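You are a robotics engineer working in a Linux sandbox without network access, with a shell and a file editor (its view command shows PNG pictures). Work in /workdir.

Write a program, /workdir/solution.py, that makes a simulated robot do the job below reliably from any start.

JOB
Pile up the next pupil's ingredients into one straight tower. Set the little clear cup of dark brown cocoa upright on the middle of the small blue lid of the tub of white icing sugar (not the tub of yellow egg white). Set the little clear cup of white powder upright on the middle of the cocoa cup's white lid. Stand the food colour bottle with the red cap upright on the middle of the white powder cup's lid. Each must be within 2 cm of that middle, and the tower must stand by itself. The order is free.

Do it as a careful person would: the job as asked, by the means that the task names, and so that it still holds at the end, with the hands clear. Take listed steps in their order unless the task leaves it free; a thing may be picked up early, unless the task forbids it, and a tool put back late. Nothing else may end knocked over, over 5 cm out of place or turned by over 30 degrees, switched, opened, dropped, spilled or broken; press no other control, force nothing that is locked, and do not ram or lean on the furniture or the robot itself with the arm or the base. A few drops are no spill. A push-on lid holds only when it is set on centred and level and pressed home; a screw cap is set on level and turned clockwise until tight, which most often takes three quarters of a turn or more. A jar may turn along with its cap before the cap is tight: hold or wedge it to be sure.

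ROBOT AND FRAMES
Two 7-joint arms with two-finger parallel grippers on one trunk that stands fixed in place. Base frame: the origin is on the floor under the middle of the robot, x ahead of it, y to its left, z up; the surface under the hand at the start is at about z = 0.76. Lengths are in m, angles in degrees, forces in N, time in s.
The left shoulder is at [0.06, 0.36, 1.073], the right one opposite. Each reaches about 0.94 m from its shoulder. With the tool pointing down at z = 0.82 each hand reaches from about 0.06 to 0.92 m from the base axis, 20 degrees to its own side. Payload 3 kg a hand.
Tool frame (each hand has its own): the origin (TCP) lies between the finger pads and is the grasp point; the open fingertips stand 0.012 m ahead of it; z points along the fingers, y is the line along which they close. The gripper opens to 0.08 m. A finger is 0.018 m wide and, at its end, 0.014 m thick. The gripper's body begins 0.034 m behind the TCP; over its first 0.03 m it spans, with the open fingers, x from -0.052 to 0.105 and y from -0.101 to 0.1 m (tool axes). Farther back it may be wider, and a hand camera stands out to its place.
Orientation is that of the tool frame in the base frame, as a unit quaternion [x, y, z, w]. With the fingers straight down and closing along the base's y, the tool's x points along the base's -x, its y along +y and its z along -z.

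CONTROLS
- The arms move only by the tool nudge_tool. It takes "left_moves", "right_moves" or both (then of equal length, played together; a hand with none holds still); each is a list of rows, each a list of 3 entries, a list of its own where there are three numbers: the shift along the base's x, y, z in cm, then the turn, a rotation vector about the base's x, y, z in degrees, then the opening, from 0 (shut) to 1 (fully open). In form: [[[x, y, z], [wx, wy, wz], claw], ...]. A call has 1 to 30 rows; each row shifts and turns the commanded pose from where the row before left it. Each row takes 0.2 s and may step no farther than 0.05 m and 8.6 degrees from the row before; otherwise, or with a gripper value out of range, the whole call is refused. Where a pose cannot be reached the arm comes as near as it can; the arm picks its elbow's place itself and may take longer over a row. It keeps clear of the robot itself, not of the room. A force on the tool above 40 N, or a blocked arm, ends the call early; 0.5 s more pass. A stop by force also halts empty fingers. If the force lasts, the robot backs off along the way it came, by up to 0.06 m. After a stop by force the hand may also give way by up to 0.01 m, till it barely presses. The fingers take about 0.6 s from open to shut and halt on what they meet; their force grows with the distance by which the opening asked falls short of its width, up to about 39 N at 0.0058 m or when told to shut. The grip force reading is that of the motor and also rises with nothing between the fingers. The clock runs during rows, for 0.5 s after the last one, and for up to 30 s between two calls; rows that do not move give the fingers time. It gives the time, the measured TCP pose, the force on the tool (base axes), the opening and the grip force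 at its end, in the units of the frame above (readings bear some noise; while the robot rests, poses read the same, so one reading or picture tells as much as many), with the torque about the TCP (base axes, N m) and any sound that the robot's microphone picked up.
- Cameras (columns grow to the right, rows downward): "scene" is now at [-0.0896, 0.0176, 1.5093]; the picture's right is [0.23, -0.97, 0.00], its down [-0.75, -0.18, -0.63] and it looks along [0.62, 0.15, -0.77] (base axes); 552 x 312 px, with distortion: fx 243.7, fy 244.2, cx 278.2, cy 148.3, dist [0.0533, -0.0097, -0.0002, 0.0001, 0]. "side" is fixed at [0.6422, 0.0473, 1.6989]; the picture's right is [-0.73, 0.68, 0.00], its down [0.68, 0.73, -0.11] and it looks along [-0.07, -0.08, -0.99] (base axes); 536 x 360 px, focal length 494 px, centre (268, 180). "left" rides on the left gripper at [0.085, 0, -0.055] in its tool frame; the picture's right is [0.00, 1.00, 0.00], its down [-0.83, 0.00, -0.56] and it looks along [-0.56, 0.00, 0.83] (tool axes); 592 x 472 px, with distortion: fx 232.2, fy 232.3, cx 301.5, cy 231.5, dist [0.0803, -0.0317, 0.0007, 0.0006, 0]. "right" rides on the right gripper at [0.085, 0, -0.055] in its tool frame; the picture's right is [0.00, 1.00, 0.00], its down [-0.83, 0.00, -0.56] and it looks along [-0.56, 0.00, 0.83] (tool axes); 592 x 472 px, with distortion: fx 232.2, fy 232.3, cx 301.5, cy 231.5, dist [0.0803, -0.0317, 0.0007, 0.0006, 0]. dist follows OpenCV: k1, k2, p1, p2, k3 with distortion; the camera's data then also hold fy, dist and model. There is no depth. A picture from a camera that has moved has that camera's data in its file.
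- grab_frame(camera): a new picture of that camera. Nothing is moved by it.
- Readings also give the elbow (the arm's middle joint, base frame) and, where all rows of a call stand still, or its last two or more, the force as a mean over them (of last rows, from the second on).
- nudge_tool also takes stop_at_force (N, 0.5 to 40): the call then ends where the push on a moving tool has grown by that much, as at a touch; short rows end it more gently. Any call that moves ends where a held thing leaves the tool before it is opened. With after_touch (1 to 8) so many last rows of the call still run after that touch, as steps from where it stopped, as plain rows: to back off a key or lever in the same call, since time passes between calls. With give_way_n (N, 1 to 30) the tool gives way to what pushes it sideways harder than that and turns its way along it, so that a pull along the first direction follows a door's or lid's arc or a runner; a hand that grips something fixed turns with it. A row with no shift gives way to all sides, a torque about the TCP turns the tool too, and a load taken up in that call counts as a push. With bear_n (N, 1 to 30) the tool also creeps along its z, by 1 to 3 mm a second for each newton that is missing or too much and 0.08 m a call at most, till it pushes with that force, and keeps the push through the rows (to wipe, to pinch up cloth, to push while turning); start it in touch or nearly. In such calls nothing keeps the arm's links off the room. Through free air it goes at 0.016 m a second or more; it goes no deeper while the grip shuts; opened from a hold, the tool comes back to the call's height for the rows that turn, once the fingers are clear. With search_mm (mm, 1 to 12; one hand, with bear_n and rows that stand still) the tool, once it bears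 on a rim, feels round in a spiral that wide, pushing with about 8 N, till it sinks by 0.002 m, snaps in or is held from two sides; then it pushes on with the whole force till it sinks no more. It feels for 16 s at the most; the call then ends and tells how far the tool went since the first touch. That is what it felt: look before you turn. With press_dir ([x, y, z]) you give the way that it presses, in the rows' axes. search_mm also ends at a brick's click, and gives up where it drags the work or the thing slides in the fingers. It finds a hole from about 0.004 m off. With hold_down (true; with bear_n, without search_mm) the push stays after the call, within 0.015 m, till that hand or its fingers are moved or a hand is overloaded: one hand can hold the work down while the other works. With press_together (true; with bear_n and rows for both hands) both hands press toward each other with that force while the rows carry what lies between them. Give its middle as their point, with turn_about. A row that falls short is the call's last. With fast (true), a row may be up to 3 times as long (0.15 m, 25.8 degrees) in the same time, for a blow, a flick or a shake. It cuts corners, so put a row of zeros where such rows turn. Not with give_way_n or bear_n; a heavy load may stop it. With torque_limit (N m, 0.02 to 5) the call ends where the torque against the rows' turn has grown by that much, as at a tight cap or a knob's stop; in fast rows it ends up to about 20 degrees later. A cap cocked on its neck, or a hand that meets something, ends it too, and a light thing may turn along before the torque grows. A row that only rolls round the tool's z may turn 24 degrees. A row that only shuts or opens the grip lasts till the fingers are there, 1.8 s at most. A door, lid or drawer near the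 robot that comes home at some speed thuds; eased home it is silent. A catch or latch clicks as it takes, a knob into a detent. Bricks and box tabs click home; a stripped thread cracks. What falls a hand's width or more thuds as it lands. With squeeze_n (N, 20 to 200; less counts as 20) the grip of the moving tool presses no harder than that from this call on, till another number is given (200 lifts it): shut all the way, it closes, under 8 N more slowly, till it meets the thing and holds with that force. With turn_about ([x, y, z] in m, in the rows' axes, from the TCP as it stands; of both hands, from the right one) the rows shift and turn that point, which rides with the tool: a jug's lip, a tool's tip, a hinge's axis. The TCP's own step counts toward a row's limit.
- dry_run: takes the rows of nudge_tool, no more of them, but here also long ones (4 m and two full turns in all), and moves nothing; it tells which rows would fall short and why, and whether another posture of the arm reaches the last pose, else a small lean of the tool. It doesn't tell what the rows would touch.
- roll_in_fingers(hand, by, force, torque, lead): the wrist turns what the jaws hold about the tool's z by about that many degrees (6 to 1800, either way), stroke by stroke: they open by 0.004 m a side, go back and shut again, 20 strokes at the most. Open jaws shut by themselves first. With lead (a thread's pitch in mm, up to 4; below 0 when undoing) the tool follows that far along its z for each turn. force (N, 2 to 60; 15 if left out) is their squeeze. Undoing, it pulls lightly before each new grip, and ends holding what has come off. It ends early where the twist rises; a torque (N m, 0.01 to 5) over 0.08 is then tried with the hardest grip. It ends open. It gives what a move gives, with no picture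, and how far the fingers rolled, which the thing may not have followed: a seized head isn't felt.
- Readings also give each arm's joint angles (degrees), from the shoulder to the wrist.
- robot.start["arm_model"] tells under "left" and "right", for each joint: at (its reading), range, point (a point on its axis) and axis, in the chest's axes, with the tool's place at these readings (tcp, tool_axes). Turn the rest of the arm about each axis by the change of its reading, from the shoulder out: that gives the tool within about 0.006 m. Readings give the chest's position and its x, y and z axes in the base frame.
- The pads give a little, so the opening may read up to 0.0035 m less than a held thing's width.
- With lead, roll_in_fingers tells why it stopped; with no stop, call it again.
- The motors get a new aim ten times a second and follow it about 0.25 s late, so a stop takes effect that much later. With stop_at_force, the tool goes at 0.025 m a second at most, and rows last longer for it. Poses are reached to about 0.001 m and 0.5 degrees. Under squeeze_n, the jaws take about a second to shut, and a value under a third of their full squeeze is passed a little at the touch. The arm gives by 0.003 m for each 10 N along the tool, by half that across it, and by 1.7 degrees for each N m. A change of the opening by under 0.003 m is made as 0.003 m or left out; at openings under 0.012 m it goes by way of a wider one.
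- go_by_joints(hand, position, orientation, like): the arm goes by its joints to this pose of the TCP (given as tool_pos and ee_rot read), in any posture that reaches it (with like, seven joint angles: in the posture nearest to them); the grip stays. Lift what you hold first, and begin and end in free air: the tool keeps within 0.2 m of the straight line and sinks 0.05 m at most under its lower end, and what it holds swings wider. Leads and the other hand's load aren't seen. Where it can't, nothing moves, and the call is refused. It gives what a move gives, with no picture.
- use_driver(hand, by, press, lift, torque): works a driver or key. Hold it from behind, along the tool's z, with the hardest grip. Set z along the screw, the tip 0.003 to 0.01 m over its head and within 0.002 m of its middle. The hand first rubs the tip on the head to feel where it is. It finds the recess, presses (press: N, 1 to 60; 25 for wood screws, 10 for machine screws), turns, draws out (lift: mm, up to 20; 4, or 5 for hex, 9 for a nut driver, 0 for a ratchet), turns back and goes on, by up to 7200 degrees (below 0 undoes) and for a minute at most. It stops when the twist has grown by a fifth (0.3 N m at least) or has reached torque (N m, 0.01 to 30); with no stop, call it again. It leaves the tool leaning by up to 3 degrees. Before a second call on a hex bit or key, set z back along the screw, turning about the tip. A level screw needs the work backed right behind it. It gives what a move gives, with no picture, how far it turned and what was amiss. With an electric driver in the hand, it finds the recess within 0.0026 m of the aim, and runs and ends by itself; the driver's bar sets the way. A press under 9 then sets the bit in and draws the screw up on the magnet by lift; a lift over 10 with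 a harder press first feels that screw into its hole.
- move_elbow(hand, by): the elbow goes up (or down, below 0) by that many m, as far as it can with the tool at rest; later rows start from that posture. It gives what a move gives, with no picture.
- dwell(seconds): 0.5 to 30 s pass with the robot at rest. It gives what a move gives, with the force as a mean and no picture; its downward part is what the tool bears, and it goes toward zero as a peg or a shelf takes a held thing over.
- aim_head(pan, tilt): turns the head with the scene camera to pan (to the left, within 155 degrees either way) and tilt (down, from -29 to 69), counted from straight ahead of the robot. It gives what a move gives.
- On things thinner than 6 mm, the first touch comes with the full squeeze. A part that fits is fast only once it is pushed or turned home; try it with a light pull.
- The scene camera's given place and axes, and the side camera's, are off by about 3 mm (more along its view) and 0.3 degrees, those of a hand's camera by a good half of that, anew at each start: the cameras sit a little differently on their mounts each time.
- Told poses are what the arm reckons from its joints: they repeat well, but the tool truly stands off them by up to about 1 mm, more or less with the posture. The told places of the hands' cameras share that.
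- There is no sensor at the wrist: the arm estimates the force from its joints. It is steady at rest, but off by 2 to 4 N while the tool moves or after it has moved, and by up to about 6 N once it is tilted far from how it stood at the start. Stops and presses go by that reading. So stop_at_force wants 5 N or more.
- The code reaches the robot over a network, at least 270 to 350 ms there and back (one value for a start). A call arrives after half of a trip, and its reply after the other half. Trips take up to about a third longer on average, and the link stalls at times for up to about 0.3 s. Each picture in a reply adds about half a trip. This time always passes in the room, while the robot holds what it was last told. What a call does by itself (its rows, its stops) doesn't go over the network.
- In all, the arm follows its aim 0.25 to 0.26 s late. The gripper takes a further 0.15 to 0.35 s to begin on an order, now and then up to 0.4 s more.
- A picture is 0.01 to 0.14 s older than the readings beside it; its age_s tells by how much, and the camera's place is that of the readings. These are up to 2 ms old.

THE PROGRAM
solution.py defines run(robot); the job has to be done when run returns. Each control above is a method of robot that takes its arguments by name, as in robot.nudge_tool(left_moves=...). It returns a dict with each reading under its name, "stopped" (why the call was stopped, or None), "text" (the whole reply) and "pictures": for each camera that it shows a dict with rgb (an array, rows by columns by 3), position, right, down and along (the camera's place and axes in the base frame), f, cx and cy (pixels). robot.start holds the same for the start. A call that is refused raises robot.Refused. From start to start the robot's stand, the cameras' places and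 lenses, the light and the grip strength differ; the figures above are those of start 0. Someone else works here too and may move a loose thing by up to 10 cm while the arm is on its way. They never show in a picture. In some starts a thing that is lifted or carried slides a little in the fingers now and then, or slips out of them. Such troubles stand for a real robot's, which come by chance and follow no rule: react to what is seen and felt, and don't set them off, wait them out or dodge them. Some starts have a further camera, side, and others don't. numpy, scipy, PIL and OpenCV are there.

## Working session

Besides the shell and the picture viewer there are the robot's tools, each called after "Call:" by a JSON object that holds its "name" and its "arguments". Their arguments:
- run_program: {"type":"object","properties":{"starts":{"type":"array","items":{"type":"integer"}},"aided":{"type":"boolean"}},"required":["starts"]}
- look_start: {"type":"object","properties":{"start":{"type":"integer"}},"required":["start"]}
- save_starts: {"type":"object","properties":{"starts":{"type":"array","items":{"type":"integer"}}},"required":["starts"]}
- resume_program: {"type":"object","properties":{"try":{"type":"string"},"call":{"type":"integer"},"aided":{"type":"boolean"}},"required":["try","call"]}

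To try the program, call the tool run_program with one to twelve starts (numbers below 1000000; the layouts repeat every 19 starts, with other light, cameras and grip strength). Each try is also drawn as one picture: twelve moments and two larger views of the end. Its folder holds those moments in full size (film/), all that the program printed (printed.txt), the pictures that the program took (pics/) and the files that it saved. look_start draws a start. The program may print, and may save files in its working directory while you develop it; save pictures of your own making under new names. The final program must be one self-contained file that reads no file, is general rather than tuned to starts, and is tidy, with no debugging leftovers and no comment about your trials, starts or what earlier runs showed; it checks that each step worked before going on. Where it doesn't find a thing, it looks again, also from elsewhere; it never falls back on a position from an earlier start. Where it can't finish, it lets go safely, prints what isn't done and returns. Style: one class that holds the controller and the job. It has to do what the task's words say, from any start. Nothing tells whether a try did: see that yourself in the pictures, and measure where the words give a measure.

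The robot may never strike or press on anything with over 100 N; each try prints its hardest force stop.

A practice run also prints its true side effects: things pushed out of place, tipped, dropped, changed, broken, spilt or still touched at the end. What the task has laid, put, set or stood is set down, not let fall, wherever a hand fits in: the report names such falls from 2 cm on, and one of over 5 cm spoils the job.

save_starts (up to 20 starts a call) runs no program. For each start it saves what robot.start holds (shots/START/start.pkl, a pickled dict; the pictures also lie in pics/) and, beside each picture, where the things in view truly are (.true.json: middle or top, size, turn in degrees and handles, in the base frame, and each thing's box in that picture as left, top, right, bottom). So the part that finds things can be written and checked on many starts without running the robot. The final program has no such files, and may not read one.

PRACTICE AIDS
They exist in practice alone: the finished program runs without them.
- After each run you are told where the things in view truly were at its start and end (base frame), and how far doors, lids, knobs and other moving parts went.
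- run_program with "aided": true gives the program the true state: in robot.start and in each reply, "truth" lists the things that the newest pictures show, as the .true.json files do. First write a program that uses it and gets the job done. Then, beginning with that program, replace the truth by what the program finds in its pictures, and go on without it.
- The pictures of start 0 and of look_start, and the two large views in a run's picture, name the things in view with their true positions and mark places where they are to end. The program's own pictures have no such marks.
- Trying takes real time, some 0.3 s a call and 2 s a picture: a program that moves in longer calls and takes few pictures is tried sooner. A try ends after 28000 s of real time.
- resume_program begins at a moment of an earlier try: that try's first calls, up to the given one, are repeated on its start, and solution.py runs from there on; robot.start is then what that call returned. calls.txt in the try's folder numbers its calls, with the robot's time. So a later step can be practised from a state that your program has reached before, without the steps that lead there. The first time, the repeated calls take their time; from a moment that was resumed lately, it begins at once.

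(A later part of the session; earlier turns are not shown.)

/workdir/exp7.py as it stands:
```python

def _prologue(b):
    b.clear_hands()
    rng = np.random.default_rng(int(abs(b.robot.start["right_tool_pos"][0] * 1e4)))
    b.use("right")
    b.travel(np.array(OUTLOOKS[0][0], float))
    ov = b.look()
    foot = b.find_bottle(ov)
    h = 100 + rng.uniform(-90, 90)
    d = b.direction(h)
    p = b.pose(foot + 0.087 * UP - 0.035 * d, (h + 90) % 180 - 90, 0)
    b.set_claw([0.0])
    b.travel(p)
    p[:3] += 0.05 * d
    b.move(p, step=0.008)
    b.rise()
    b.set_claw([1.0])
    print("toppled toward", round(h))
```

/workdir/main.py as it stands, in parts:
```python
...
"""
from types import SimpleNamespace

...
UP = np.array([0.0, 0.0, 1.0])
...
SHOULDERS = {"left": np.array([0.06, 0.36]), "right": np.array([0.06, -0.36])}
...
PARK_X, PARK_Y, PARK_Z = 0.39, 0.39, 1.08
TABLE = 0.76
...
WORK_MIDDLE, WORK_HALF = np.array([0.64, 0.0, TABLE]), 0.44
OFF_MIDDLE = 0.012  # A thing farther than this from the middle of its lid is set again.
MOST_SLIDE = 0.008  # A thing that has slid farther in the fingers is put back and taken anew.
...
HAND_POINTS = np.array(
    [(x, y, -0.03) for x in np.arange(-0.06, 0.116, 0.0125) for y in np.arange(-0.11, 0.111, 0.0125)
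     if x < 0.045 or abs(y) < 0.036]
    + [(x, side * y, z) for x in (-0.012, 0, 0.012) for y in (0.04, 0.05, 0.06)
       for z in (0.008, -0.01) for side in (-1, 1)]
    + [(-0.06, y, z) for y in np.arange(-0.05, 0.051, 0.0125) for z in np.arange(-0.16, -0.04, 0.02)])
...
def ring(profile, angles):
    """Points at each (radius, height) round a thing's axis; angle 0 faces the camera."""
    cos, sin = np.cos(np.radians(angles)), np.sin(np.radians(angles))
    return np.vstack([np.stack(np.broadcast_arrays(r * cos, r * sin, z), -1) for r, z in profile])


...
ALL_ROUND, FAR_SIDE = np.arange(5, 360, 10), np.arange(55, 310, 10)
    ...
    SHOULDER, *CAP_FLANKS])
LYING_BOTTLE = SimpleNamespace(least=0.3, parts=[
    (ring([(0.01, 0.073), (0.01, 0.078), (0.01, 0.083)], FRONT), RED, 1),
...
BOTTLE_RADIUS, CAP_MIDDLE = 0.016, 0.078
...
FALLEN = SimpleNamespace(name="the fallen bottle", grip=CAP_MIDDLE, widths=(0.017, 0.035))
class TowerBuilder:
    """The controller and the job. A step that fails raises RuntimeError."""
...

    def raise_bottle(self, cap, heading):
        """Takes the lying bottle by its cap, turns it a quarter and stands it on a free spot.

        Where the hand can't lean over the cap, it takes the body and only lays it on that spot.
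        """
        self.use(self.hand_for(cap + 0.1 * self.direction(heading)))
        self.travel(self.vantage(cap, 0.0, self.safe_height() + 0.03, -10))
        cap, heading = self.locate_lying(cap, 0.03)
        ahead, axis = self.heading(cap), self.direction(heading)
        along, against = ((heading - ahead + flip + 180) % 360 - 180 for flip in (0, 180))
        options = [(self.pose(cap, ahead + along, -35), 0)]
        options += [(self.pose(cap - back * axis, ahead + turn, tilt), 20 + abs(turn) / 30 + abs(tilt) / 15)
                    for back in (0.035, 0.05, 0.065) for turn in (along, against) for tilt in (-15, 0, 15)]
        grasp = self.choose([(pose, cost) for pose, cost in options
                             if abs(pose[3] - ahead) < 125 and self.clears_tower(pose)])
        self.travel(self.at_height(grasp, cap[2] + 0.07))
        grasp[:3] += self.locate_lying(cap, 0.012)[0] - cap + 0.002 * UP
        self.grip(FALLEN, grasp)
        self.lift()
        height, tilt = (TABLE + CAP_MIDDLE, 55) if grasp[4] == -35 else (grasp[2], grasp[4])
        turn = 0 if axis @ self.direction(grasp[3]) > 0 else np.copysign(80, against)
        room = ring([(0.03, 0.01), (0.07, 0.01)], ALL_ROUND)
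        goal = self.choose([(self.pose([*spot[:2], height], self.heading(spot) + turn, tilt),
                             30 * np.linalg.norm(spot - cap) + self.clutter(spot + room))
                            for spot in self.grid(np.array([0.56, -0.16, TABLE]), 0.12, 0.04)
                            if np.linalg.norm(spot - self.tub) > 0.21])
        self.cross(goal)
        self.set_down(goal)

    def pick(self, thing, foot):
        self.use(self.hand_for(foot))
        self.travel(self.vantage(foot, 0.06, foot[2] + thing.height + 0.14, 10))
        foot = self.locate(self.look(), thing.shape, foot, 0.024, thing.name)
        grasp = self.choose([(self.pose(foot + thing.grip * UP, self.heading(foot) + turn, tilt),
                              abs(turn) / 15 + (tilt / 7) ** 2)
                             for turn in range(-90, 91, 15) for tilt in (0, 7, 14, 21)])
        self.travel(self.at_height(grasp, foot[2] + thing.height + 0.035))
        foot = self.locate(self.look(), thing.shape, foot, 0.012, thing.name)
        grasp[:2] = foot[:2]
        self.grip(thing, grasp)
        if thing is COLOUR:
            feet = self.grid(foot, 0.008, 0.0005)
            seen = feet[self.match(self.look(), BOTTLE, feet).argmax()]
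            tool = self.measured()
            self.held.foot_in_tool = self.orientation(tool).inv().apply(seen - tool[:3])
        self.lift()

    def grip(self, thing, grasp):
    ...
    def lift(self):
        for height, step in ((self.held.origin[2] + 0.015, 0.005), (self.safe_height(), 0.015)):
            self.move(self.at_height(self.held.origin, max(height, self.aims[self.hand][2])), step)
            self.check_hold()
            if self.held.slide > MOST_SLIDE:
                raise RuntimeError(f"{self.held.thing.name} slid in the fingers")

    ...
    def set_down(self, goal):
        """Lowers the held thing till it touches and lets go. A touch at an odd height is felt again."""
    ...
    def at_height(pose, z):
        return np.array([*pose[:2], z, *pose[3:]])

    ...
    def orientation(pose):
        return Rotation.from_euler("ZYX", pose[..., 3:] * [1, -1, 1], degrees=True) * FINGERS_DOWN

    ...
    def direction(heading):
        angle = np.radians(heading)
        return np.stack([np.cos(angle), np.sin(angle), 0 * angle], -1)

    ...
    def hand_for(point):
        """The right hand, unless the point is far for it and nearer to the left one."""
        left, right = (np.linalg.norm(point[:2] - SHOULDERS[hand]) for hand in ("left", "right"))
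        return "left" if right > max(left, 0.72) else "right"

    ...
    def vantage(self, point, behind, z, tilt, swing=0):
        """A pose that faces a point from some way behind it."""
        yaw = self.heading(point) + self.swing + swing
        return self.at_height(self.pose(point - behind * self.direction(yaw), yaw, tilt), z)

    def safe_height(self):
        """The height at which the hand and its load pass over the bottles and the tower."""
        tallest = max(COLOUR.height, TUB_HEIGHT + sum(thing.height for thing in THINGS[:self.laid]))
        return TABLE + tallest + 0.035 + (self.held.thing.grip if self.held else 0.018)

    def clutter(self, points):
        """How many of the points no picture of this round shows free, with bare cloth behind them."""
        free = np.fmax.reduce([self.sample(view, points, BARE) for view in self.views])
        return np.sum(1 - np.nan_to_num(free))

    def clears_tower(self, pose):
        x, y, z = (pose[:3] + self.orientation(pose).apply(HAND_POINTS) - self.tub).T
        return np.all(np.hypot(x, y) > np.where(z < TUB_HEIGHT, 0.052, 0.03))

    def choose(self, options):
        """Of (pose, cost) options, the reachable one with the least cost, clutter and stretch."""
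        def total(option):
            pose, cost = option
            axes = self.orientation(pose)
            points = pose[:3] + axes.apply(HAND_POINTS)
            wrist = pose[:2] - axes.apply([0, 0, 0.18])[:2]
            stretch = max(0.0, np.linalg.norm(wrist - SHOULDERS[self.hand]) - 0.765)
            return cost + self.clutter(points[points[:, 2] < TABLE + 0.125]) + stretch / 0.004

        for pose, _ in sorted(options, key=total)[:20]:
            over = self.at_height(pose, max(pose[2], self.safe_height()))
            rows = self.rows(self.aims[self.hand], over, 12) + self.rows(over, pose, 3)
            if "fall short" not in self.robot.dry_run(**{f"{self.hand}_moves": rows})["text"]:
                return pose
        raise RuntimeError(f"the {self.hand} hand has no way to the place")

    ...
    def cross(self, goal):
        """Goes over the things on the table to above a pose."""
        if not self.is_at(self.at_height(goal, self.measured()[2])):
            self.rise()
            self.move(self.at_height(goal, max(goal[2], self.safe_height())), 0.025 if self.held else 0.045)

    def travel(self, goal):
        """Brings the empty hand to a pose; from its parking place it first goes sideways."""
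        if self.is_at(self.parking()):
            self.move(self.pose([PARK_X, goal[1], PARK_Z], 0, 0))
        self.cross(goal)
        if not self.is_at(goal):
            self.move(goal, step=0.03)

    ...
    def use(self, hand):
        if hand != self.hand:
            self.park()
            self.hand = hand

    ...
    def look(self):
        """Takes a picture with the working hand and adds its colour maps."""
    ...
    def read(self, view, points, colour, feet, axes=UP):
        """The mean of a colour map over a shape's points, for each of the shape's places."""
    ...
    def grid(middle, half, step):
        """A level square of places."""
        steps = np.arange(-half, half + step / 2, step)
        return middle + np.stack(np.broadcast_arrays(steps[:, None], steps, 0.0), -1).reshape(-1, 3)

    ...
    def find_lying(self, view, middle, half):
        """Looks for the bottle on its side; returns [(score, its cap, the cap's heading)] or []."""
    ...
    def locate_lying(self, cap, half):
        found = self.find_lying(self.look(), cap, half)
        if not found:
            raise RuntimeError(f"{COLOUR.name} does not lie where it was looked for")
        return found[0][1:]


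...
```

```bash
cd /workdir; cp main.py main_v3.py; python - <<'E'
s=open('main.py').read()
a=s.index('    def raise_bottle(self, cap, heading):')
b=s.index('    def pick(self, thing, foot):')
new='''    def raise_bottle(self, cap, heading):
        """Takes the lying bottle by its cap, turns it a quarter and stands it on a free spot.

        Where the hand can't lean over the cap, it takes the body and lays it where there is room.
        """
        self.use(self.hand_for(cap + 0.1 * self.direction(heading)))
        self.travel(self.vantage(SPARE_ROOM, 0.0, PARK_Z, -15))
        self.look()
        self.travel(self.vantage(cap, 0.0, self.safe_height() + 0.03, -10))
        cap, heading = self.locate_lying(cap, 0.03)
        grasp = self.grasp_for_lying(cap, heading)
        self.travel(self.at_height(grasp, cap[2] + 0.07))
        spots = [spot for spot in self.grid(SPARE_ROOM, 0.08, 0.04) if np.linalg.norm(spot - self.tub) > 0.19]
        if grasp[4] == LEAN:
            grasp[:2] = self.locate_lying(cap, 0.012)[0][:2]
            options = [self.standing_option(spot) for spot in spots]
        else:
            options = [self.lying_option(spot, turn, grasp, cap) for spot in spots for turn in (-10, -55, -100)]
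        self.grip(FALLEN, grasp)
        self.lift()
        goal = self.choose(options)
        self.cross(goal)
        self.set_down(goal)

    def grasp_for_lying(self, cap, heading):
        ahead, axis, cap = self.heading(cap), self.direction(heading), cap + 0.002 * UP
        along, against = ((heading - ahead + flip + 180) % 360 - 180 for flip in (0, 180))
        options = [(self.pose(cap, ahead + along, LEAN), 0)]
        options += [(self.pose(cap - back * axis, ahead + turn, tilt), 20 + abs(turn) / 30 + abs(tilt) / 15)
                    for back in (0.035, 0.05, 0.065) for turn in (along, against) for tilt in (-15, 0, 15)]
        return self.choose([(pose, cost) for pose, cost in options
                            if abs(pose[3] - ahead) < 125 and self.clears_tower(pose)])

    def standing_option(self, spot):
        """The hand comes in from the side: straight ahead, its wrist can't bend up far enough."""
        room = ring([(0.03, 0.01), (0.07, 0.01)], ALL_ROUND)
        return (self.pose(spot + CAP_MIDDLE * UP, self.heading(spot) + 35, LEAN + 90),
                self.clutter(spot + room) + 30 * np.linalg.norm(spot - SPARE_ROOM))

    def lying_option(self, spot, turn, grasp, cap):
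        """Lays the bottle with its cap turned so far; the cost is that of taking it by the cap next."""
        yaw, middle, to_cap = self.heading(spot) + turn, self.at_height(spot, grasp[2]), cap - grasp[:3]
        flip = 0 if to_cap @ self.direction(grasp[3]) > 0 else 180
        next_grasp = self.pose(middle + np.linalg.norm(to_cap) * self.direction(yaw), yaw, LEAN)
        return self.pose(middle, yaw + flip, grasp[4]), self.hindrance(next_grasp)

'''
s=s[:a]+new+s[b:]
a=s.index('    def choose(self, options):')
b=s.index('            over = self.at_height(pose, max(pose[2], self.safe_height()))')
new='''    def hindrance(self, pose):
        """The cost of a pose: clutter where the hand would be, and a stretched arm."""
        axes = self.orientation(pose)
        points = pose[:3] + axes.apply(HAND_POINTS)
        wrist = pose[:2] - axes.apply([0, 0, 0.18])[:2]
        stretch = max(0.0, np.linalg.norm(wrist - SHOULDERS[self.hand]) - 0.765)
        return self.clutter(points[points[:, 2] < TABLE + 0.125]) + stretch / 0.004

    def choose(self, options):
        """Of (pose, cost) options, the reachable one with the least cost and hindrance."""
        options = [(pose, cost + self.hindrance(pose)) for pose, cost in options if abs(pose[3]) < 165]
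        for pose, _ in sorted(options, key=lambda option: option[1])[:20]:
'''
s=s[:a]+new+s[b:]
s=s.replace('''OFF_MIDDLE = 0.012 ''','''SPARE_ROOM = np.array([0.5, -0.18, TABLE])  # Round here a free spot is sought for a fallen bottle.
LEAN = -35  # The tilt with which the hand takes a lying bottle by its cap.
OFF_MIDDLE = 0.012 ''')
s=s.replace('LYING_BOTTLE = SimpleNamespace(least=0.3,','LYING_BOTTLE = SimpleNamespace(least=0.2,')
s=s.replace('''        found = self.find_lying(self.look(), cap, half)
        if not found:
''','''        """Takes a close look, where the match has to be a good one."""
        found = self.find_lying(self.look(), cap, half)
        if not found or found[0][0] < 0.5:
''')
open('main.py','w').write(s)
E
cat main.py hook.py exp7.py > solution.py; python -c "import solution"
```

```text
(no output)
```

Call:
{"name": "run_program", "arguments": {"starts": [200,201,202,203,206,207], "aided": true}}

```text
start 200: the program ran to its end; ended at 316 s after 162 calls; force stops 0; side effects: none; picture: runs/023_start200/film.png
truly, at the start (base frame, m): cocoa portion cup middle [0.8, 0.1, 0.774], turned -90.0 degrees; small blue lid middle [0.62, 0.05, 0.818], turned -90.0 degrees; cream of tartar portion cup middle [0.82, -0.05, 0.774], turned -90.0 degrees; white lid middle [0.8, 0.1, 0.789], turned -90.0 degrees; red food colour bottle middle [0.65, -0.12, 0.801], turned -90.0 degrees; white lid middle [0.82, -0.05, 0.789], turned -90.0 degrees; lid middle [0.65, -0.12, 0.838], turned -90.0 degrees; dial middle [0.72, -0.27, 0.808], turned to 0.0 degrees (shut 0.0, open 355.0); kitchen timer middle [0.72, -0.27, 0.777], turned -100.0 degrees; lid middle [0.84, -0.305, 0.838], turned -82.0 degrees; icing sugar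 tub middle [0.62, 0.05, 0.788], turned -90.0 degrees; green food colour bottle middle [0.84, -0.305, 0.801], turned -82.0 degrees; lid middle [0.9, -0.25, 0.838], turned -74.0 degrees; clamshell lid middle [0.734, 0.425, 1.026], turned to 180.0 degrees (shut 0.0, open 180.0); lid middle [0.9, -0.305, 0.838], turned -66.0 degrees; blue food colour bottle middle [0.9, -0.25, 0.801], turned -74.0 degrees
truly, at the end (base frame, m): cocoa portion cup middle [0.622, 0.05, 0.833], turned -85.0 degrees; small blue lid middle [0.62, 0.05, 0.818], turned -90.0 degrees; cream of tartar portion cup middle [0.623, 0.051, 0.864], turned -76.0 degrees; white lid middle [0.622, 0.05, 0.847], turned -85.0 degrees; red food colour bottle middle [0.622, 0.048, 0.921], turned -147.0 degrees; white lid middle [0.623, 0.051, 0.878], turned -76.0 degrees; clamshell lid middle [0.734, 0.425, 1.026], turned to 180.0 degrees (shut 0.0, open 180.0); paper gift bag middle [0.74, 0.431, 0.894]; piping template sheet middle [0.757, 0.434, 0.897], its own corners [[0.722, 0.517, 0.76], [0.789, 0.35, 0.76], [0.781, 0.347, 1.036], [0.713, 0.514, 1.036]], 15% lying open; clear clamshell box middle [0.736, 0.426, 0.846], turned 112.0 degrees; sponge middle [0.67, -0.49, 0.776]; lid middle [0.622, 0.048, 0.958], turned -147.0 degrees; dial middle [0.72, -0.27, 0.808], turned to 0.0 degrees (shut 0.0, open 355.0)
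truly, parts that move: dial turns from 0 (shut) to 355 (open) degrees: 0 at the start, 0 to 0 on the way, 0 at the end; clamshell lid turns from 0 (shut) to 180 (open) degrees: 180 at the start, 180 to 180 on the way, 180 at the end; white mixer whisk turns from 0 (shut) to 360 (open) degrees: 0 at the start, 0 to 0 on the way, 0 at the end; white mixer planetary hub turns from 0 (shut) to 360 (open) degrees: -0 at the start, -0 to -0 on the way, -0 at the end; kitchen scale tare button slides from 0 (shut) to 2 (open) mm: -0 at the start, -0 to -0 on the way, -0 at the end
toppled toward 120
Picking up the red food colour bottle: it lies on its side.
Picking up the red food colour bottle: it lies on its side.
The tower stands.

start 201: the program ran to its end; ended at 398 s after 204 calls; force stops 0; side effects: none; picture: runs/023_start201/film.png
truly, at the start (base frame, m): cocoa portion cup middle [0.75, 0.1, 0.774], turned -90.0 degrees; small blue lid middle [0.57, 0.05, 0.818], turned -90.0 degrees; cream of tartar portion cup middle [0.77, -0.05, 0.774], turned -90.0 degrees; white lid middle [0.75, 0.1, 0.789], turned -90.0 degrees; red food colour bottle middle [0.6, -0.12, 0.801], turned -90.0 degrees; white lid middle [0.77, -0.05, 0.789], turned -90.0 degrees; clamshell lid middle [0.684, 0.425, 1.026], turned to 180.0 degrees (shut 0.0, open 180.0); paper gift bag middle [0.69, 0.431, 0.894]; piping template sheet middle [0.707, 0.434, 0.897], its own corners [[0.672, 0.517, 0.76], [0.739, 0.35, 0.76], [0.731, 0.347, 1.036], [0.663, 0.514, 1.036]], 15% lying open; lid middle [0.6, -0.12, 0.838], turned -90.0 degrees; dial middle [0.67, -0.27, 0.808], turned to 0.0 degrees (shut 0.0, open 355.0); icing sugar tub middle [0.57, 0.05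, 0.788], turned -90.0 degrees; paper gift bag middle [0.901, 0.391, 0.937]; kitchen timer middle [0.67, -0.27, 0.777], turned -100.0 degrees; lid middle [0.79, -0.305, 0.838], turned -82.0 degrees; green food colour bottle middle [0.79, -0.305, 0.801], turned -82.0 degrees
truly, at the end (base frame, m): cocoa portion cup middle [0.57, 0.049, 0.833], turned -114.0 degrees; small blue lid middle [0.57, 0.05, 0.818], turned -90.0 degrees; cream of tartar portion cup middle [0.571, 0.049, 0.864], turned -60.0 degrees; white lid middle [0.57, 0.049, 0.847], turned -114.0 degrees; red food colour bottle middle [0.569, 0.05, 0.921], turned -174.0 degrees; white lid middle [0.571, 0.049, 0.878], turned -60.0 degrees; clamshell lid middle [0.684, 0.425, 1.026], turned to 180.0 degrees (shut 0.0, open 180.0); paper gift bag middle [0.69, 0.431, 0.894]; piping template sheet middle [0.707, 0.434, 0.897], its own corners [[0.672, 0.517, 0.76], [0.739, 0.35, 0.76], [0.731, 0.347, 1.036], [0.663, 0.514, 1.036]], 15% lying open; sponge middle [0.62, -0.49, 0.776]; lid middle [0.569, 0.05, 0.958], turned -174.0 degrees; dial middle [0.67, -0.27, 0.808], turned to 0.0 degrees (shut 0.0, open 355.0); kitchen timer middle [0.67, -0.27, 0.777], turned -100.0 degrees; kitchen scale tare button middle [0.684, -0.485, 0.779], slid to -0.0 (shut 0.0, open 0.002)
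truly, parts that move: clamshell lid turns from 0 (shut) to 180 (open) degrees: 180 at the start, 180 to 180 on the way, 180 at the end; dial turns from 0 (shut) to 355 (open) degrees: 0 at the start, 0 to 0 on the way, 0 at the end; kitchen scale tare button slides from 0 (shut) to 2 (open) mm: -0 at the start, -0 to -0 on the way, -0 at the end; white mixer whisk turns from 0 (shut) to 360 (open) degrees: 0 at the start, 0 to 0 on the way, 0 at the end; white mixer planetary hub turns from 0 (shut) to 360 (open) degrees: -0 at the start, -0 to -0 on the way, -0 at the end
toppled toward 98
Picking up the red food colour bottle: it lies on its side.
Setback: stopped in row 4 (right hand): the held thing left the tool; the commanded pose is now the measured one
Picking up the red food colour bottle: it lies on its side.
Picking up the red food colour bottle: it lies on its side.
Setback: stopped in row 9 (right hand): the held thing left the tool; the commanded pose is now the measured one
Picking up the red food colour bottle: it lies on its side.
The tower stands.

start 202: the program ran to its end; ended at 300 s after 161 calls; force stops 0; side effects: none; picture: runs/023_start202/film.png
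truly, at the start (base frame, m): cocoa portion cup middle [0.75, 0.05, 0.774], turned -90.0 degrees; small blue lid middle [0.57, 0.0, 0.818], turned -90.0 degrees; cream of tartar portion cup middle [0.77, -0.1, 0.774], turned -90.0 degrees; white lid middle [0.75, 0.05, 0.789], turned -90.0 degrees; red food colour bottle middle [0.6, -0.17, 0.801], turned -90.0 degrees; white lid middle [0.77, -0.1, 0.789], turned -90.0 degrees; clamshell lid middle [0.684, 0.375, 1.026], turned to 180.0 degrees (shut 0.0, open 180.0); paper gift bag middle [0.69, 0.381, 0.894]; piping template sheet middle [0.707, 0.384, 0.897], its own corners [[0.672, 0.467, 0.76], [0.739, 0.3, 0.76], [0.731, 0.297, 1.036], [0.663, 0.464, 1.036]], 15% lying open; dial middle [0.67, -0.32, 0.808], turned to 0.0 degrees (shut 0.0, open 355.0); lid middle [0.6, -0.17, 0.838], turned -90.0 degrees; kitchen timer middle [0.67, -0.32, 0.777], turned -100.0 degrees; lid middle [0.79, -0.355, 0.838], turned -82.0 degrees; paper gift bag middle [0.901, 0.341, 0.937]; piping template sheet middle [0.918, 0.343, 0.938], its own corners [[0.896, 0.43, 0.801], [0.939, 0.255, 0.801], [0.93, 0.253, 1.076], [0.886, 0.428, 1.076]], 15% lying open; green food colour bottle middle [0.79, -0.355, 0.801], turned -82.0 degrees
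truly, at the end (base frame, m): cocoa portion cup middle [0.571, -0.001, 0.833], turned -116.0 degrees; small blue lid middle [0.57, 0.0, 0.818], turned -90.0 degrees; cream of tartar portion cup middle [0.57, 0.0, 0.864], turned -74.0 degrees; white lid middle [0.571, -0.001, 0.847], turned -116.0 degrees; red food colour bottle middle [0.569, 0.0, 0.921], turned -79.0 degrees; white lid middle [0.57, 0.0, 0.878], turned -74.0 degrees; clamshell lid middle [0.684, 0.375, 1.026], turned to 180.0 degrees (shut 0.0, open 180.0); paper gift bag middle [0.69, 0.381, 0.894]; piping template sheet middle [0.707, 0.384, 0.897], its own corners [[0.672, 0.467, 0.76], [0.739, 0.3, 0.76], [0.731, 0.297, 1.036], [0.663, 0.464, 1.036]], 15% lying open; dial middle [0.67, -0.32, 0.808], turned to 0.0 degrees (shut 0.0, open 355.0); sponge middle [0.62, -0.54, 0.776]; kitchen timer middle [0.67, -0.32, 0.777], turned -100.0 degrees; lid middle [0.569, 0.001, 0.958], turned -79.0 degrees; kitchen scale tare button middle [0.684, -0.535, 0.779], slid to -0.0 (shut 0.0, open 0.002)
truly, parts that move: clamshell lid turns from 0 (shut) to 180 (open) degrees: 180 at the start, 180 to 180 on the way, 180 at the end; dial turns from 0 (shut) to 355 (open) degrees: 0 at the start, 0 to 0 on the way, 0 at the end; kitchen scale tare button slides from 0 (shut) to 2 (open) mm: -0 at the start, -0 to -0 on the way, -0 at the end; white mixer whisk turns from 0 (shut) to 360 (open) degrees: 0 at the start, 0 to 0 on the way, 0 at the end; white mixer planetary hub turns from 0 (shut) to 360 (open) degrees: -0 at the start, -0 to -0 on the way, -0 at the end
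toppled toward 42
Picking up the red food colour bottle: it lies on its side.
Picking up the red food colour bottle: it lies on its side.
The tower stands.

start 203: the program ran to its end; ended at 312 s after 165 calls; force stops 0; side effects: none; picture: runs/023_start203/film.png
truly, at the start (base frame, m): cocoa portion cup middle [0.7, 0.1, 0.774], turned -90.0 degrees; small blue lid middle [0.52, 0.05, 0.818], turned -90.0 degrees; cream of tartar portion cup middle [0.72, -0.05, 0.774], turned -90.0 degrees; white lid middle [0.7, 0.1, 0.789], turned -90.0 degrees; red food colour bottle middle [0.55, -0.12, 0.801], turned -90.0 degrees; white lid middle [0.72, -0.05, 0.789], turned -90.0 degrees; dial middle [0.62, -0.27, 0.808], turned to 0.0 degrees (shut 0.0, open 355.0); lid middle [0.55, -0.12, 0.838], turned -90.0 degrees; lid middle [0.74, -0.305, 0.838], turned -82.0 degrees; kitchen timer middle [0.62, -0.27, 0.777], turned -100.0 degrees; lid middle [0.8, -0.25, 0.838], turned -74.0 degrees; green food colour bottle middle [0.74, -0.305, 0.801], turned -82.0 degrees; lid middle [0.8, -0.305, 0.838], turned -66.0 degrees; clamshell lid middle [0.633, 0.425, 1.026], turned to 180.0 degrees (shut 0.0, open 180.0); blue food colour bottle middle [0.8, -0.25, 0.801], turned -74.0 degrees; yellow food colour bottle middle [0.8, -0.305, 0.801], turned -66.0 degrees
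truly, at the end (base frame, m): cocoa portion cup middle [0.518, 0.049, 0.833], turned -102.0 degrees; small blue lid middle [0.52, 0.05, 0.818], turned -90.0 degrees; cream of tartar portion cup middle [0.521, 0.05, 0.864], turned -59.0 degrees; white lid middle [0.518, 0.049, 0.847], turned -102.0 degrees; red food colour bottle middle [0.522, 0.05, 0.921], turned -123.0 degrees; white lid middle [0.521, 0.05, 0.878], turned -59.0 degrees; clamshell lid middle [0.633, 0.425, 1.026], turned to 180.0 degrees (shut 0.0, open 180.0); paper gift bag middle [0.64, 0.431, 0.894]; piping template sheet middle [0.657, 0.434, 0.897], its own corners [[0.622, 0.517, 0.76], [0.689, 0.35, 0.76], [0.681, 0.347, 1.036], [0.613, 0.514, 1.036]], 15% lying open; sponge middle [0.57, -0.49, 0.776]; dial middle [0.62, -0.27, 0.808], turned to 0.0 degrees (shut 0.0, open 355.0); lid middle [0.522, 0.05, 0.958], turned -123.0 degrees; kitchen timer middle [0.62, -0.27, 0.777], turned -100.0 degrees; kitchen scale tare button middle [0.634, -0.485, 0.779], slid to -0.0 (shut 0.0, open 0.002); lid middle [0.74, -0.305, 0.838], turned -82.0 degrees
truly, parts that move: dial turns from 0 (shut) to 355 (open) degrees: 0 at the start, 0 to 0 on the way, 0 at the end; clamshell lid turns from 0 (shut) to 180 (open) degrees: 180 at the start, 180 to 180 on the way, 180 at the end; kitchen scale tare button slides from 0 (shut) to 2 (open) mm: -0 at the start, -0 to -0 on the way, -0 at the end; white mixer whisk turns from 0 (shut) to 360 (open) degrees: 0 at the start, 0 to 0 on the way, 0 at the end; white mixer planetary hub turns from 0 (shut) to 360 (open) degrees: -0 at the start, -0 to -0 on the way, -0 at the end
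toppled toward 146
Picking up the red food colour bottle: it lies on its side.
Setback: the red food colour bottle is not in sight
Picking up the red food colour bottle: it lies on its side.
The tower stands.

start 206: the program ran to its end; ended at 315 s after 180 calls; force stops 0; side effects: colour red tipped; picture: runs/023_start206/film.png
truly, at the start (base frame, m): cocoa portion cup middle [0.75, 0.1, 0.774], turned -90.0 degrees; small blue lid middle [0.57, 0.05, 0.818], turned -90.0 degrees; cream of tartar portion cup middle [0.77, -0.05, 0.774], turned -90.0 degrees; white lid middle [0.75, 0.1, 0.789], turned -90.0 degrees; red food colour bottle middle [0.6, -0.12, 0.801], turned -90.0 degrees; white lid middle [0.77, -0.05, 0.789], turned -90.0 degrees; lid middle [0.6, -0.12, 0.838], turned -90.0 degrees; clamshell lid middle [0.684, 0.425, 1.026], turned to 180.0 degrees (shut 0.0, open 180.0); paper gift bag middle [0.69, 0.431, 0.894]; piping template sheet middle [0.707, 0.434, 0.897], its own corners [[0.672, 0.517, 0.76], [0.739, 0.35, 0.76], [0.731, 0.347, 1.036], [0.663, 0.514, 1.036]], 15% lying open; dial middle [0.67, -0.27, 0.808], turned to 0.0 degrees (shut 0.0, open 355.0); kitchen timer middle [0.67, -0.27, 0.777], turned -100.0 degrees; icing sugar tub middle [0.57, 0.05, 0.788], turned -90.0 degrees; paper gift bag middle [0.901, 0.391, 0.937]; lid middle [0.79, -0.305, 0.838], turned -82.0 degrees; green food colour bottle middle [0.79, -0.305, 0.801], turned -82.0 degrees
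truly, at the end (base frame, m): cocoa portion cup middle [0.571, 0.05, 0.833], turned -99.0 degrees; small blue lid middle [0.57, 0.05, 0.818], turned -90.0 degrees; cream of tartar portion cup middle [0.571, 0.05, 0.864], turned -90.0 degrees; white lid middle [0.571, 0.05, 0.848], turned -99.0 degrees; red food colour bottle middle [0.636, -0.084, 0.776], turned -57.0 degrees; white lid middle [0.571, 0.05, 0.878], turned -90.0 degrees; clamshell lid middle [0.684, 0.425, 1.026], turned to 180.0 degrees (shut 0.0, open 180.0); paper gift bag middle [0.69, 0.431, 0.894]; piping template sheet middle [0.707, 0.434, 0.897], its own corners [[0.672, 0.517, 0.76], [0.739, 0.35, 0.76], [0.731, 0.347, 1.036], [0.663, 0.514, 1.036]], 15% lying open; sponge middle [0.62, -0.49, 0.776]; dial middle [0.67, -0.27, 0.808], turned to 0.0 degrees (shut 0.0, open 355.0); kitchen timer middle [0.67, -0.27, 0.777], turned -100.0 degrees; kitchen scale tare button middle [0.684, -0.485, 0.779], slid to -0.0 (shut 0.0, open 0.002)
truly, parts that move: clamshell lid turns from 0 (shut) to 180 (open) degrees: 180 at the start, 180 to 180 on the way, 180 at the end; dial turns from 0 (shut) to 355 (open) degrees: 0 at the start, 0 to 0 on the way, 0 at the end; kitchen scale tare button slides from 0 (shut) to 2 (open) mm: -0 at the start, -0 to -0 on the way, -0 at the end; white mixer whisk turns from 0 (shut) to 360 (open) degrees: 0 at the start, 0 to 0 on the way, 0 at the end; white mixer planetary hub turns from 0 (shut) to 360 (open) degrees: -0 at the start, -0 to -0 on the way, -0 at the end
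toppled toward 25
Picking up the red food colour bottle: it lies on its side.
Setback: the right hand has no way to the place
Picking up the red food colour bottle: it lies on its side.
Setback: the right hand has no way to the place
Setback: the red food colour bottle is not in sight
Setback: the red food colour bottle is not in sight
Picking up the red food colour bottle: it lies on its side.
Setback: the right hand has no way to the place
Picking up the red food colour bottle: it lies on its side.
Setback: the right hand has no way to the place
Picking up the red food colour bottle: it lies on its side.
Setback: the right hand has no way to the place
Setback: the red food colour bottle is not in sight
Setback: the red food colour bottle is not in sight
Picking up the red food colour bottle: it lies on its side.
Setback: the right hand has no way to the place
Picking up the red food colour bottle: it lies on its side.
Setback: the right hand has no way to the place
Picking up the red food colour bottle: it lies on its side.
Setback: the right hand has no way to the place
Setback: the red food colour bottle is not in sight
Setback: the red food colour bottle is not in sight
Picking up the red food colour bottle: it lies on its side.
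Setback: the right hand has no way to the place
Picking up the red food colour bottle: it lies on its side.
Setback: the right hand has no way to the place
Not done: the red food colour bottle was not seen in its place on the tower.

start 207: the program ran to its end; ended at 316 s after 161 calls; force stops 0; side effects: none; picture: runs/023_start207/film.png
truly, at the start (base frame, m): cocoa portion cup middle [0.75, 0.1, 0.774], turned -90.0 degrees; small blue lid middle [0.57, 0.05, 0.818], turned -90.0 degrees; cream of tartar portion cup middle [0.77, -0.05, 0.774], turned -90.0 degrees; white lid middle [0.75, 0.1, 0.789], turned -90.0 degrees; red food colour bottle middle [0.6, -0.12, 0.801], turned -90.0 degrees; white lid middle [0.77, -0.05, 0.789], turned -90.0 degrees; icing sugar tub middle [0.57, 0.05, 0.788], turned -90.0 degrees; lid middle [0.6, -0.12, 0.838], turned -90.0 degrees; dial middle [0.67, -0.27, 0.808], turned to 0.0 degrees (shut 0.0, open 355.0); lid middle [0.79, -0.305, 0.838], turned -82.0 degrees; kitchen timer middle [0.67, -0.27, 0.777], turned -100.0 degrees; clamshell lid middle [0.683, 0.425, 1.026], turned to 180.0 degrees (shut 0.0, open 180.0); paper gift bag middle [0.69, 0.431, 0.894]; lid middle [0.85, -0.25, 0.838], turned -74.0 degrees; piping template sheet middle [0.707, 0.434, 0.897], its own corners [[0.672, 0.517, 0.76], [0.739, 0.35, 0.76], [0.731, 0.347, 1.036], [0.663, 0.514, 1.036]], 15% lying open; green food colour bottle middle [0.79, -0.305, 0.801], turned -82.0 degrees
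truly, at the end (base frame, m): cocoa portion cup middle [0.568, 0.05, 0.833], turned -129.0 degrees; small blue lid middle [0.57, 0.05, 0.818], turned -90.0 degrees; cream of tartar portion cup middle [0.568, 0.046, 0.864], turned -75.0 degrees; white lid middle [0.568, 0.05, 0.847], turned -129.0 degrees; red food colour bottle middle [0.567, 0.043, 0.921], turned -164.0 degrees; white lid middle [0.568, 0.046, 0.878], turned -75.0 degrees; clamshell lid middle [0.683, 0.425, 1.026], turned to 180.0 degrees (shut 0.0, open 180.0); paper gift bag middle [0.69, 0.431, 0.894]; piping template sheet middle [0.707, 0.434, 0.897], its own corners [[0.672, 0.517, 0.76], [0.739, 0.35, 0.76], [0.731, 0.347, 1.036], [0.663, 0.514, 1.036]], 15% lying open; sponge middle [0.62, -0.49, 0.776]; lid middle [0.567, 0.043, 0.958], turned -164.0 degrees; dial middle [0.67, -0.27, 0.808], turned to 0.0 degrees (shut 0.0, open 355.0); kitchen timer middle [0.67, -0.27, 0.777], turned -100.0 degrees; kitchen scale tare button middle [0.684, -0.485, 0.779], slid to -0.0 (shut 0.0, open 0.002)
truly, parts that move: dial turns from 0 (shut) to 355 (open) degrees: 0 at the start, 0 to 0 on the way, 0 at the end; clamshell lid turns from 0 (shut) to 180 (open) degrees: 180 at the start, 180 to 180 on the way, 180 at the end; clamshell lid turns from 0 (shut) to 180 (open) degrees: 180 at the start, 180 to 180 on the way, 180 at the end; clamshell lid turns from 0 (shut) to 180 (open) degrees: 180 at the start, 180 to 180 on the way, 180 at the end; kitchen scale tare button slides from 0 (shut) to 2 (open) mm: -0 at the start, -0 to -0 on the way, -0 at the end; white mixer whisk turns from 0 (shut) to 360 (open) degrees: 0 at the start, 0 to 0 on the way, 0 at the end; white mixer planetary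 hub turns from 0 (shut) to 360 (open) degrees: -0 at the start, -0 to -0 on the way, -0 at the end
toppled toward 183
Picking up the red food colour bottle: it lies on its side.
Picking up the red food colour bottle: it lies on its side.
The tower stands.
```

```bash
cd /workdir; grep -E "find_lying|choose" runs/023_start206/dev.log | sed -n 6,9p; grep -n -E "find_lying|choose" runs/023_start203/dev.log | sed -n 6,20p;  grep -n -E "find_lying|choose" runs/023_start207/dev.log | sed -n 6,20p; python - <<'E'
from main import *
b=TowerBuilder.__new__(TowerBuilder); b.hand='right'
rng=np.random.default_rng(0)
def opts(cap,heading,skews):
    ahead, axis, cap = b.heading(cap), b.direction(heading), cap + 0.002 * UP
    along, against = ((heading - ahead + flip + 180) % 360 - 180 for flip in (0, 180))
    options = [b.pose(cap, ahead + along, LEAN)]
    options += [b.pose(cap - back * axis, ahead + turn+sk, tilt) for back in (0.035, 0.05, 0.065) for turn in (along, against) for tilt in (-15, 0, 15) for sk in skews]
    return sum(abs(p[3]-ahead)<125 and b.clears_tower(p) for p in options)
b.tub=np.array([0.57,0.05,0.76])
for sk in [(0,),(0,-30,30),(0,-40,40),(0,-45,45)]:
    print(sk,opts(np.array([0.668,-0.064,0.776]),32,sk),opts(np.array([0.52,-0.069,0.776]),170,sk), end=' ')
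    for D in (0.08,0.1,0.12,0.14,0.16,0.18):
        ok=0;N=150
        for _ in range(N):
            a,h=rng.uniform(0,360,2)
            c=b.tub+D*b.direction(a)+0.016*UP
            ok+=opts(c+0.035*b.direction(h),h,sk)>0
        print(D,round(ok/N,2),end=' | ')
    print()
E
```

```text
[137.4] find_lying (0.61s) 0.42 [ 0.668 -0.064  0.776] 33
[143.9] find_lying (0.10s) 0.84 [ 0.6675 -0.065   0.776 ] 33
[143.9] choose RAISED RuntimeError('the right hand has no way to the place')
[150.3] find_lying (0.66s) 0.42 [ 0.6675 -0.064   0.776 ] 33
111:[130.4] find_lying (0.62s) 0.83 [ 0.4825 -0.065   0.776 ] 148
116:[137.9] find_lying (0.10s) 0.80 [ 0.481  -0.0655  0.776 ] 148
117:[137.9] choose (0.00s) [  0.5361  -0.0999   0.778  -32.       0.       0.    ]
127:[156.5] choose (0.02s) [  0.42    -0.18     0.778  106.5651   0.       0.    ]
147:[193.2] find_lying (0.51s) 
158:[199.9] find_lying (0.64s) 0.32 [ 0.438  -0.2405  0.776 ] 286
163:[205.8] find_lying (0.09s) 0.80 [ 0.4365 -0.2445  0.776 ] 286
164:[205.8] choose (0.01s) [  0.4365  -0.2445   0.778  -74.     -35.       0.    ]
168:[212.6] find_lying (0.08s) 0.92 [ 0.437 -0.238  0.776] 286
176:[226.9] choose (0.01s) [ 0.5    -0.14    0.838  61.5651 55.      0.    ]
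196:[261.3] find_lying (0.67s) 
200:[265.1] choose (0.02s) [ 0.4981 -0.139   0.8345 26.7687  0.      0.    ]
215:[284.0] choose (0.01s) [ 0.5216  0.0493  0.9535 41.5771  0.      0.    ]
111:[139.3] find_lying (0.70s) 0.86 [ 0.514 -0.145  0.776] 193
116:[145.5] find_lying (0.09s) 0.88 [ 0.516 -0.144  0.776] 194
117:[145.5] choose (0.01s) [ 0.55   -0.1355  0.778  14.      0.      0.    ]
127:[164.0] choose (0.02s) [  0.46   -0.22    0.778 144.29    0.      0.   ]
147:[200.4] find_lying (0.66s) 0.60 [ 0.4855 -0.244   0.776 ] 325
152:[206.4] find_lying (0.11s) 0.84 [ 0.4865 -0.242   0.776 ] 324
153:[206.4] choose (0.01s) [  0.4865  -0.242    0.778  -36.     -35.       0.    ]
157:[211.8] find_lying (0.11s) 0.94 [ 0.4865 -0.2405  0.776 ] 325
165:[227.1] choose (0.01s) [ 0.54   -0.22    0.838  51.2602 55.      0.    ]
185:[259.6] find_lying (0.65s) 
189:[264.4] choose (0.01s) [  0.543   -0.2209   0.8345 -28.934    0.       0.    ]
204:[285.2] choose (0.01s) [ 0.5681  0.0437  0.9535 38.5529  0.      0.    ]
(0,) 0 0 0.08 0.43 | 0.1 0.55 | 0.12 0.83 | 0.14 0.87 | 0.16 0.99 | 0.18 1.0 | 
(0, -30, 30) 3 4 0.08 0.57 | 0.1 0.84 | 0.12 0.97 | 0.14 1.0 | 0.16 1.0 | 0.18 1.0 | 
(0, -40, 40) 8 7 0.08 0.53 | 0.1 0.89 | 0.12 1.0 | 0.14 1.0 | 0.16 1.0 | 0.18 1.0 | 
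(0, -45, 45) 12 9 0.08 0.53 | 0.1 0.91 | 0.12 0.97 | 0.14 1.0 | 0.16 1.0 | 0.18 1.0 | 
```

```bash
cd /workdir; python - <<'E'
s=open('main.py').read()
old=s[s.index('    def grasp_for_lying(self, cap, heading):'):s.index('    def standing_option(self, spot):')]
new='''    def grasp_for_lying(self, cap, heading):
        """Near the tower the fingers may close askew: the body then turns into line with them."""
        ahead, axis, cap = self.heading(cap), self.direction(heading), cap + 0.002 * UP
        turns = [(heading - ahead + flip + 180) % 360 - 180 for flip in (0, 180)]
        options = [(self.pose(cap, ahead + turns[0], LEAN), 0)]
        for back, turn, skew, tilt in product((0.035, 0.05, 0.065), turns, (-40, 0, 40), (-15, 0, 15)):
            options.append((self.pose(cap - back * axis, ahead + turn + skew, tilt),
                            20 + abs(turn) / 30 + abs(skew) / 4 + abs(tilt) / 15))
        return self.choose([(pose, cost) for pose, cost in options
                            if abs(pose[3] - ahead) < 125 and self.clears_tower(pose)])

'''
s=s.replace(old,new)
s=s.replace('from types import SimpleNamespace','from itertools import product\nfrom types import SimpleNamespace')
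s=s.replace('''        return self.pose(middle, yaw + flip, grasp[4]), self.hindrance(next_grasp)
''','''        return (self.pose(middle, yaw + flip, grasp[4]),
                self.hindrance(next_grasp) + 30 * np.linalg.norm(spot - SPARE_ROOM))
''')
open('main.py','w').write(s)
E
cat main.py hook.py exp7.py > solution.py; python -c "import solution"
```

```text
(no output)
```

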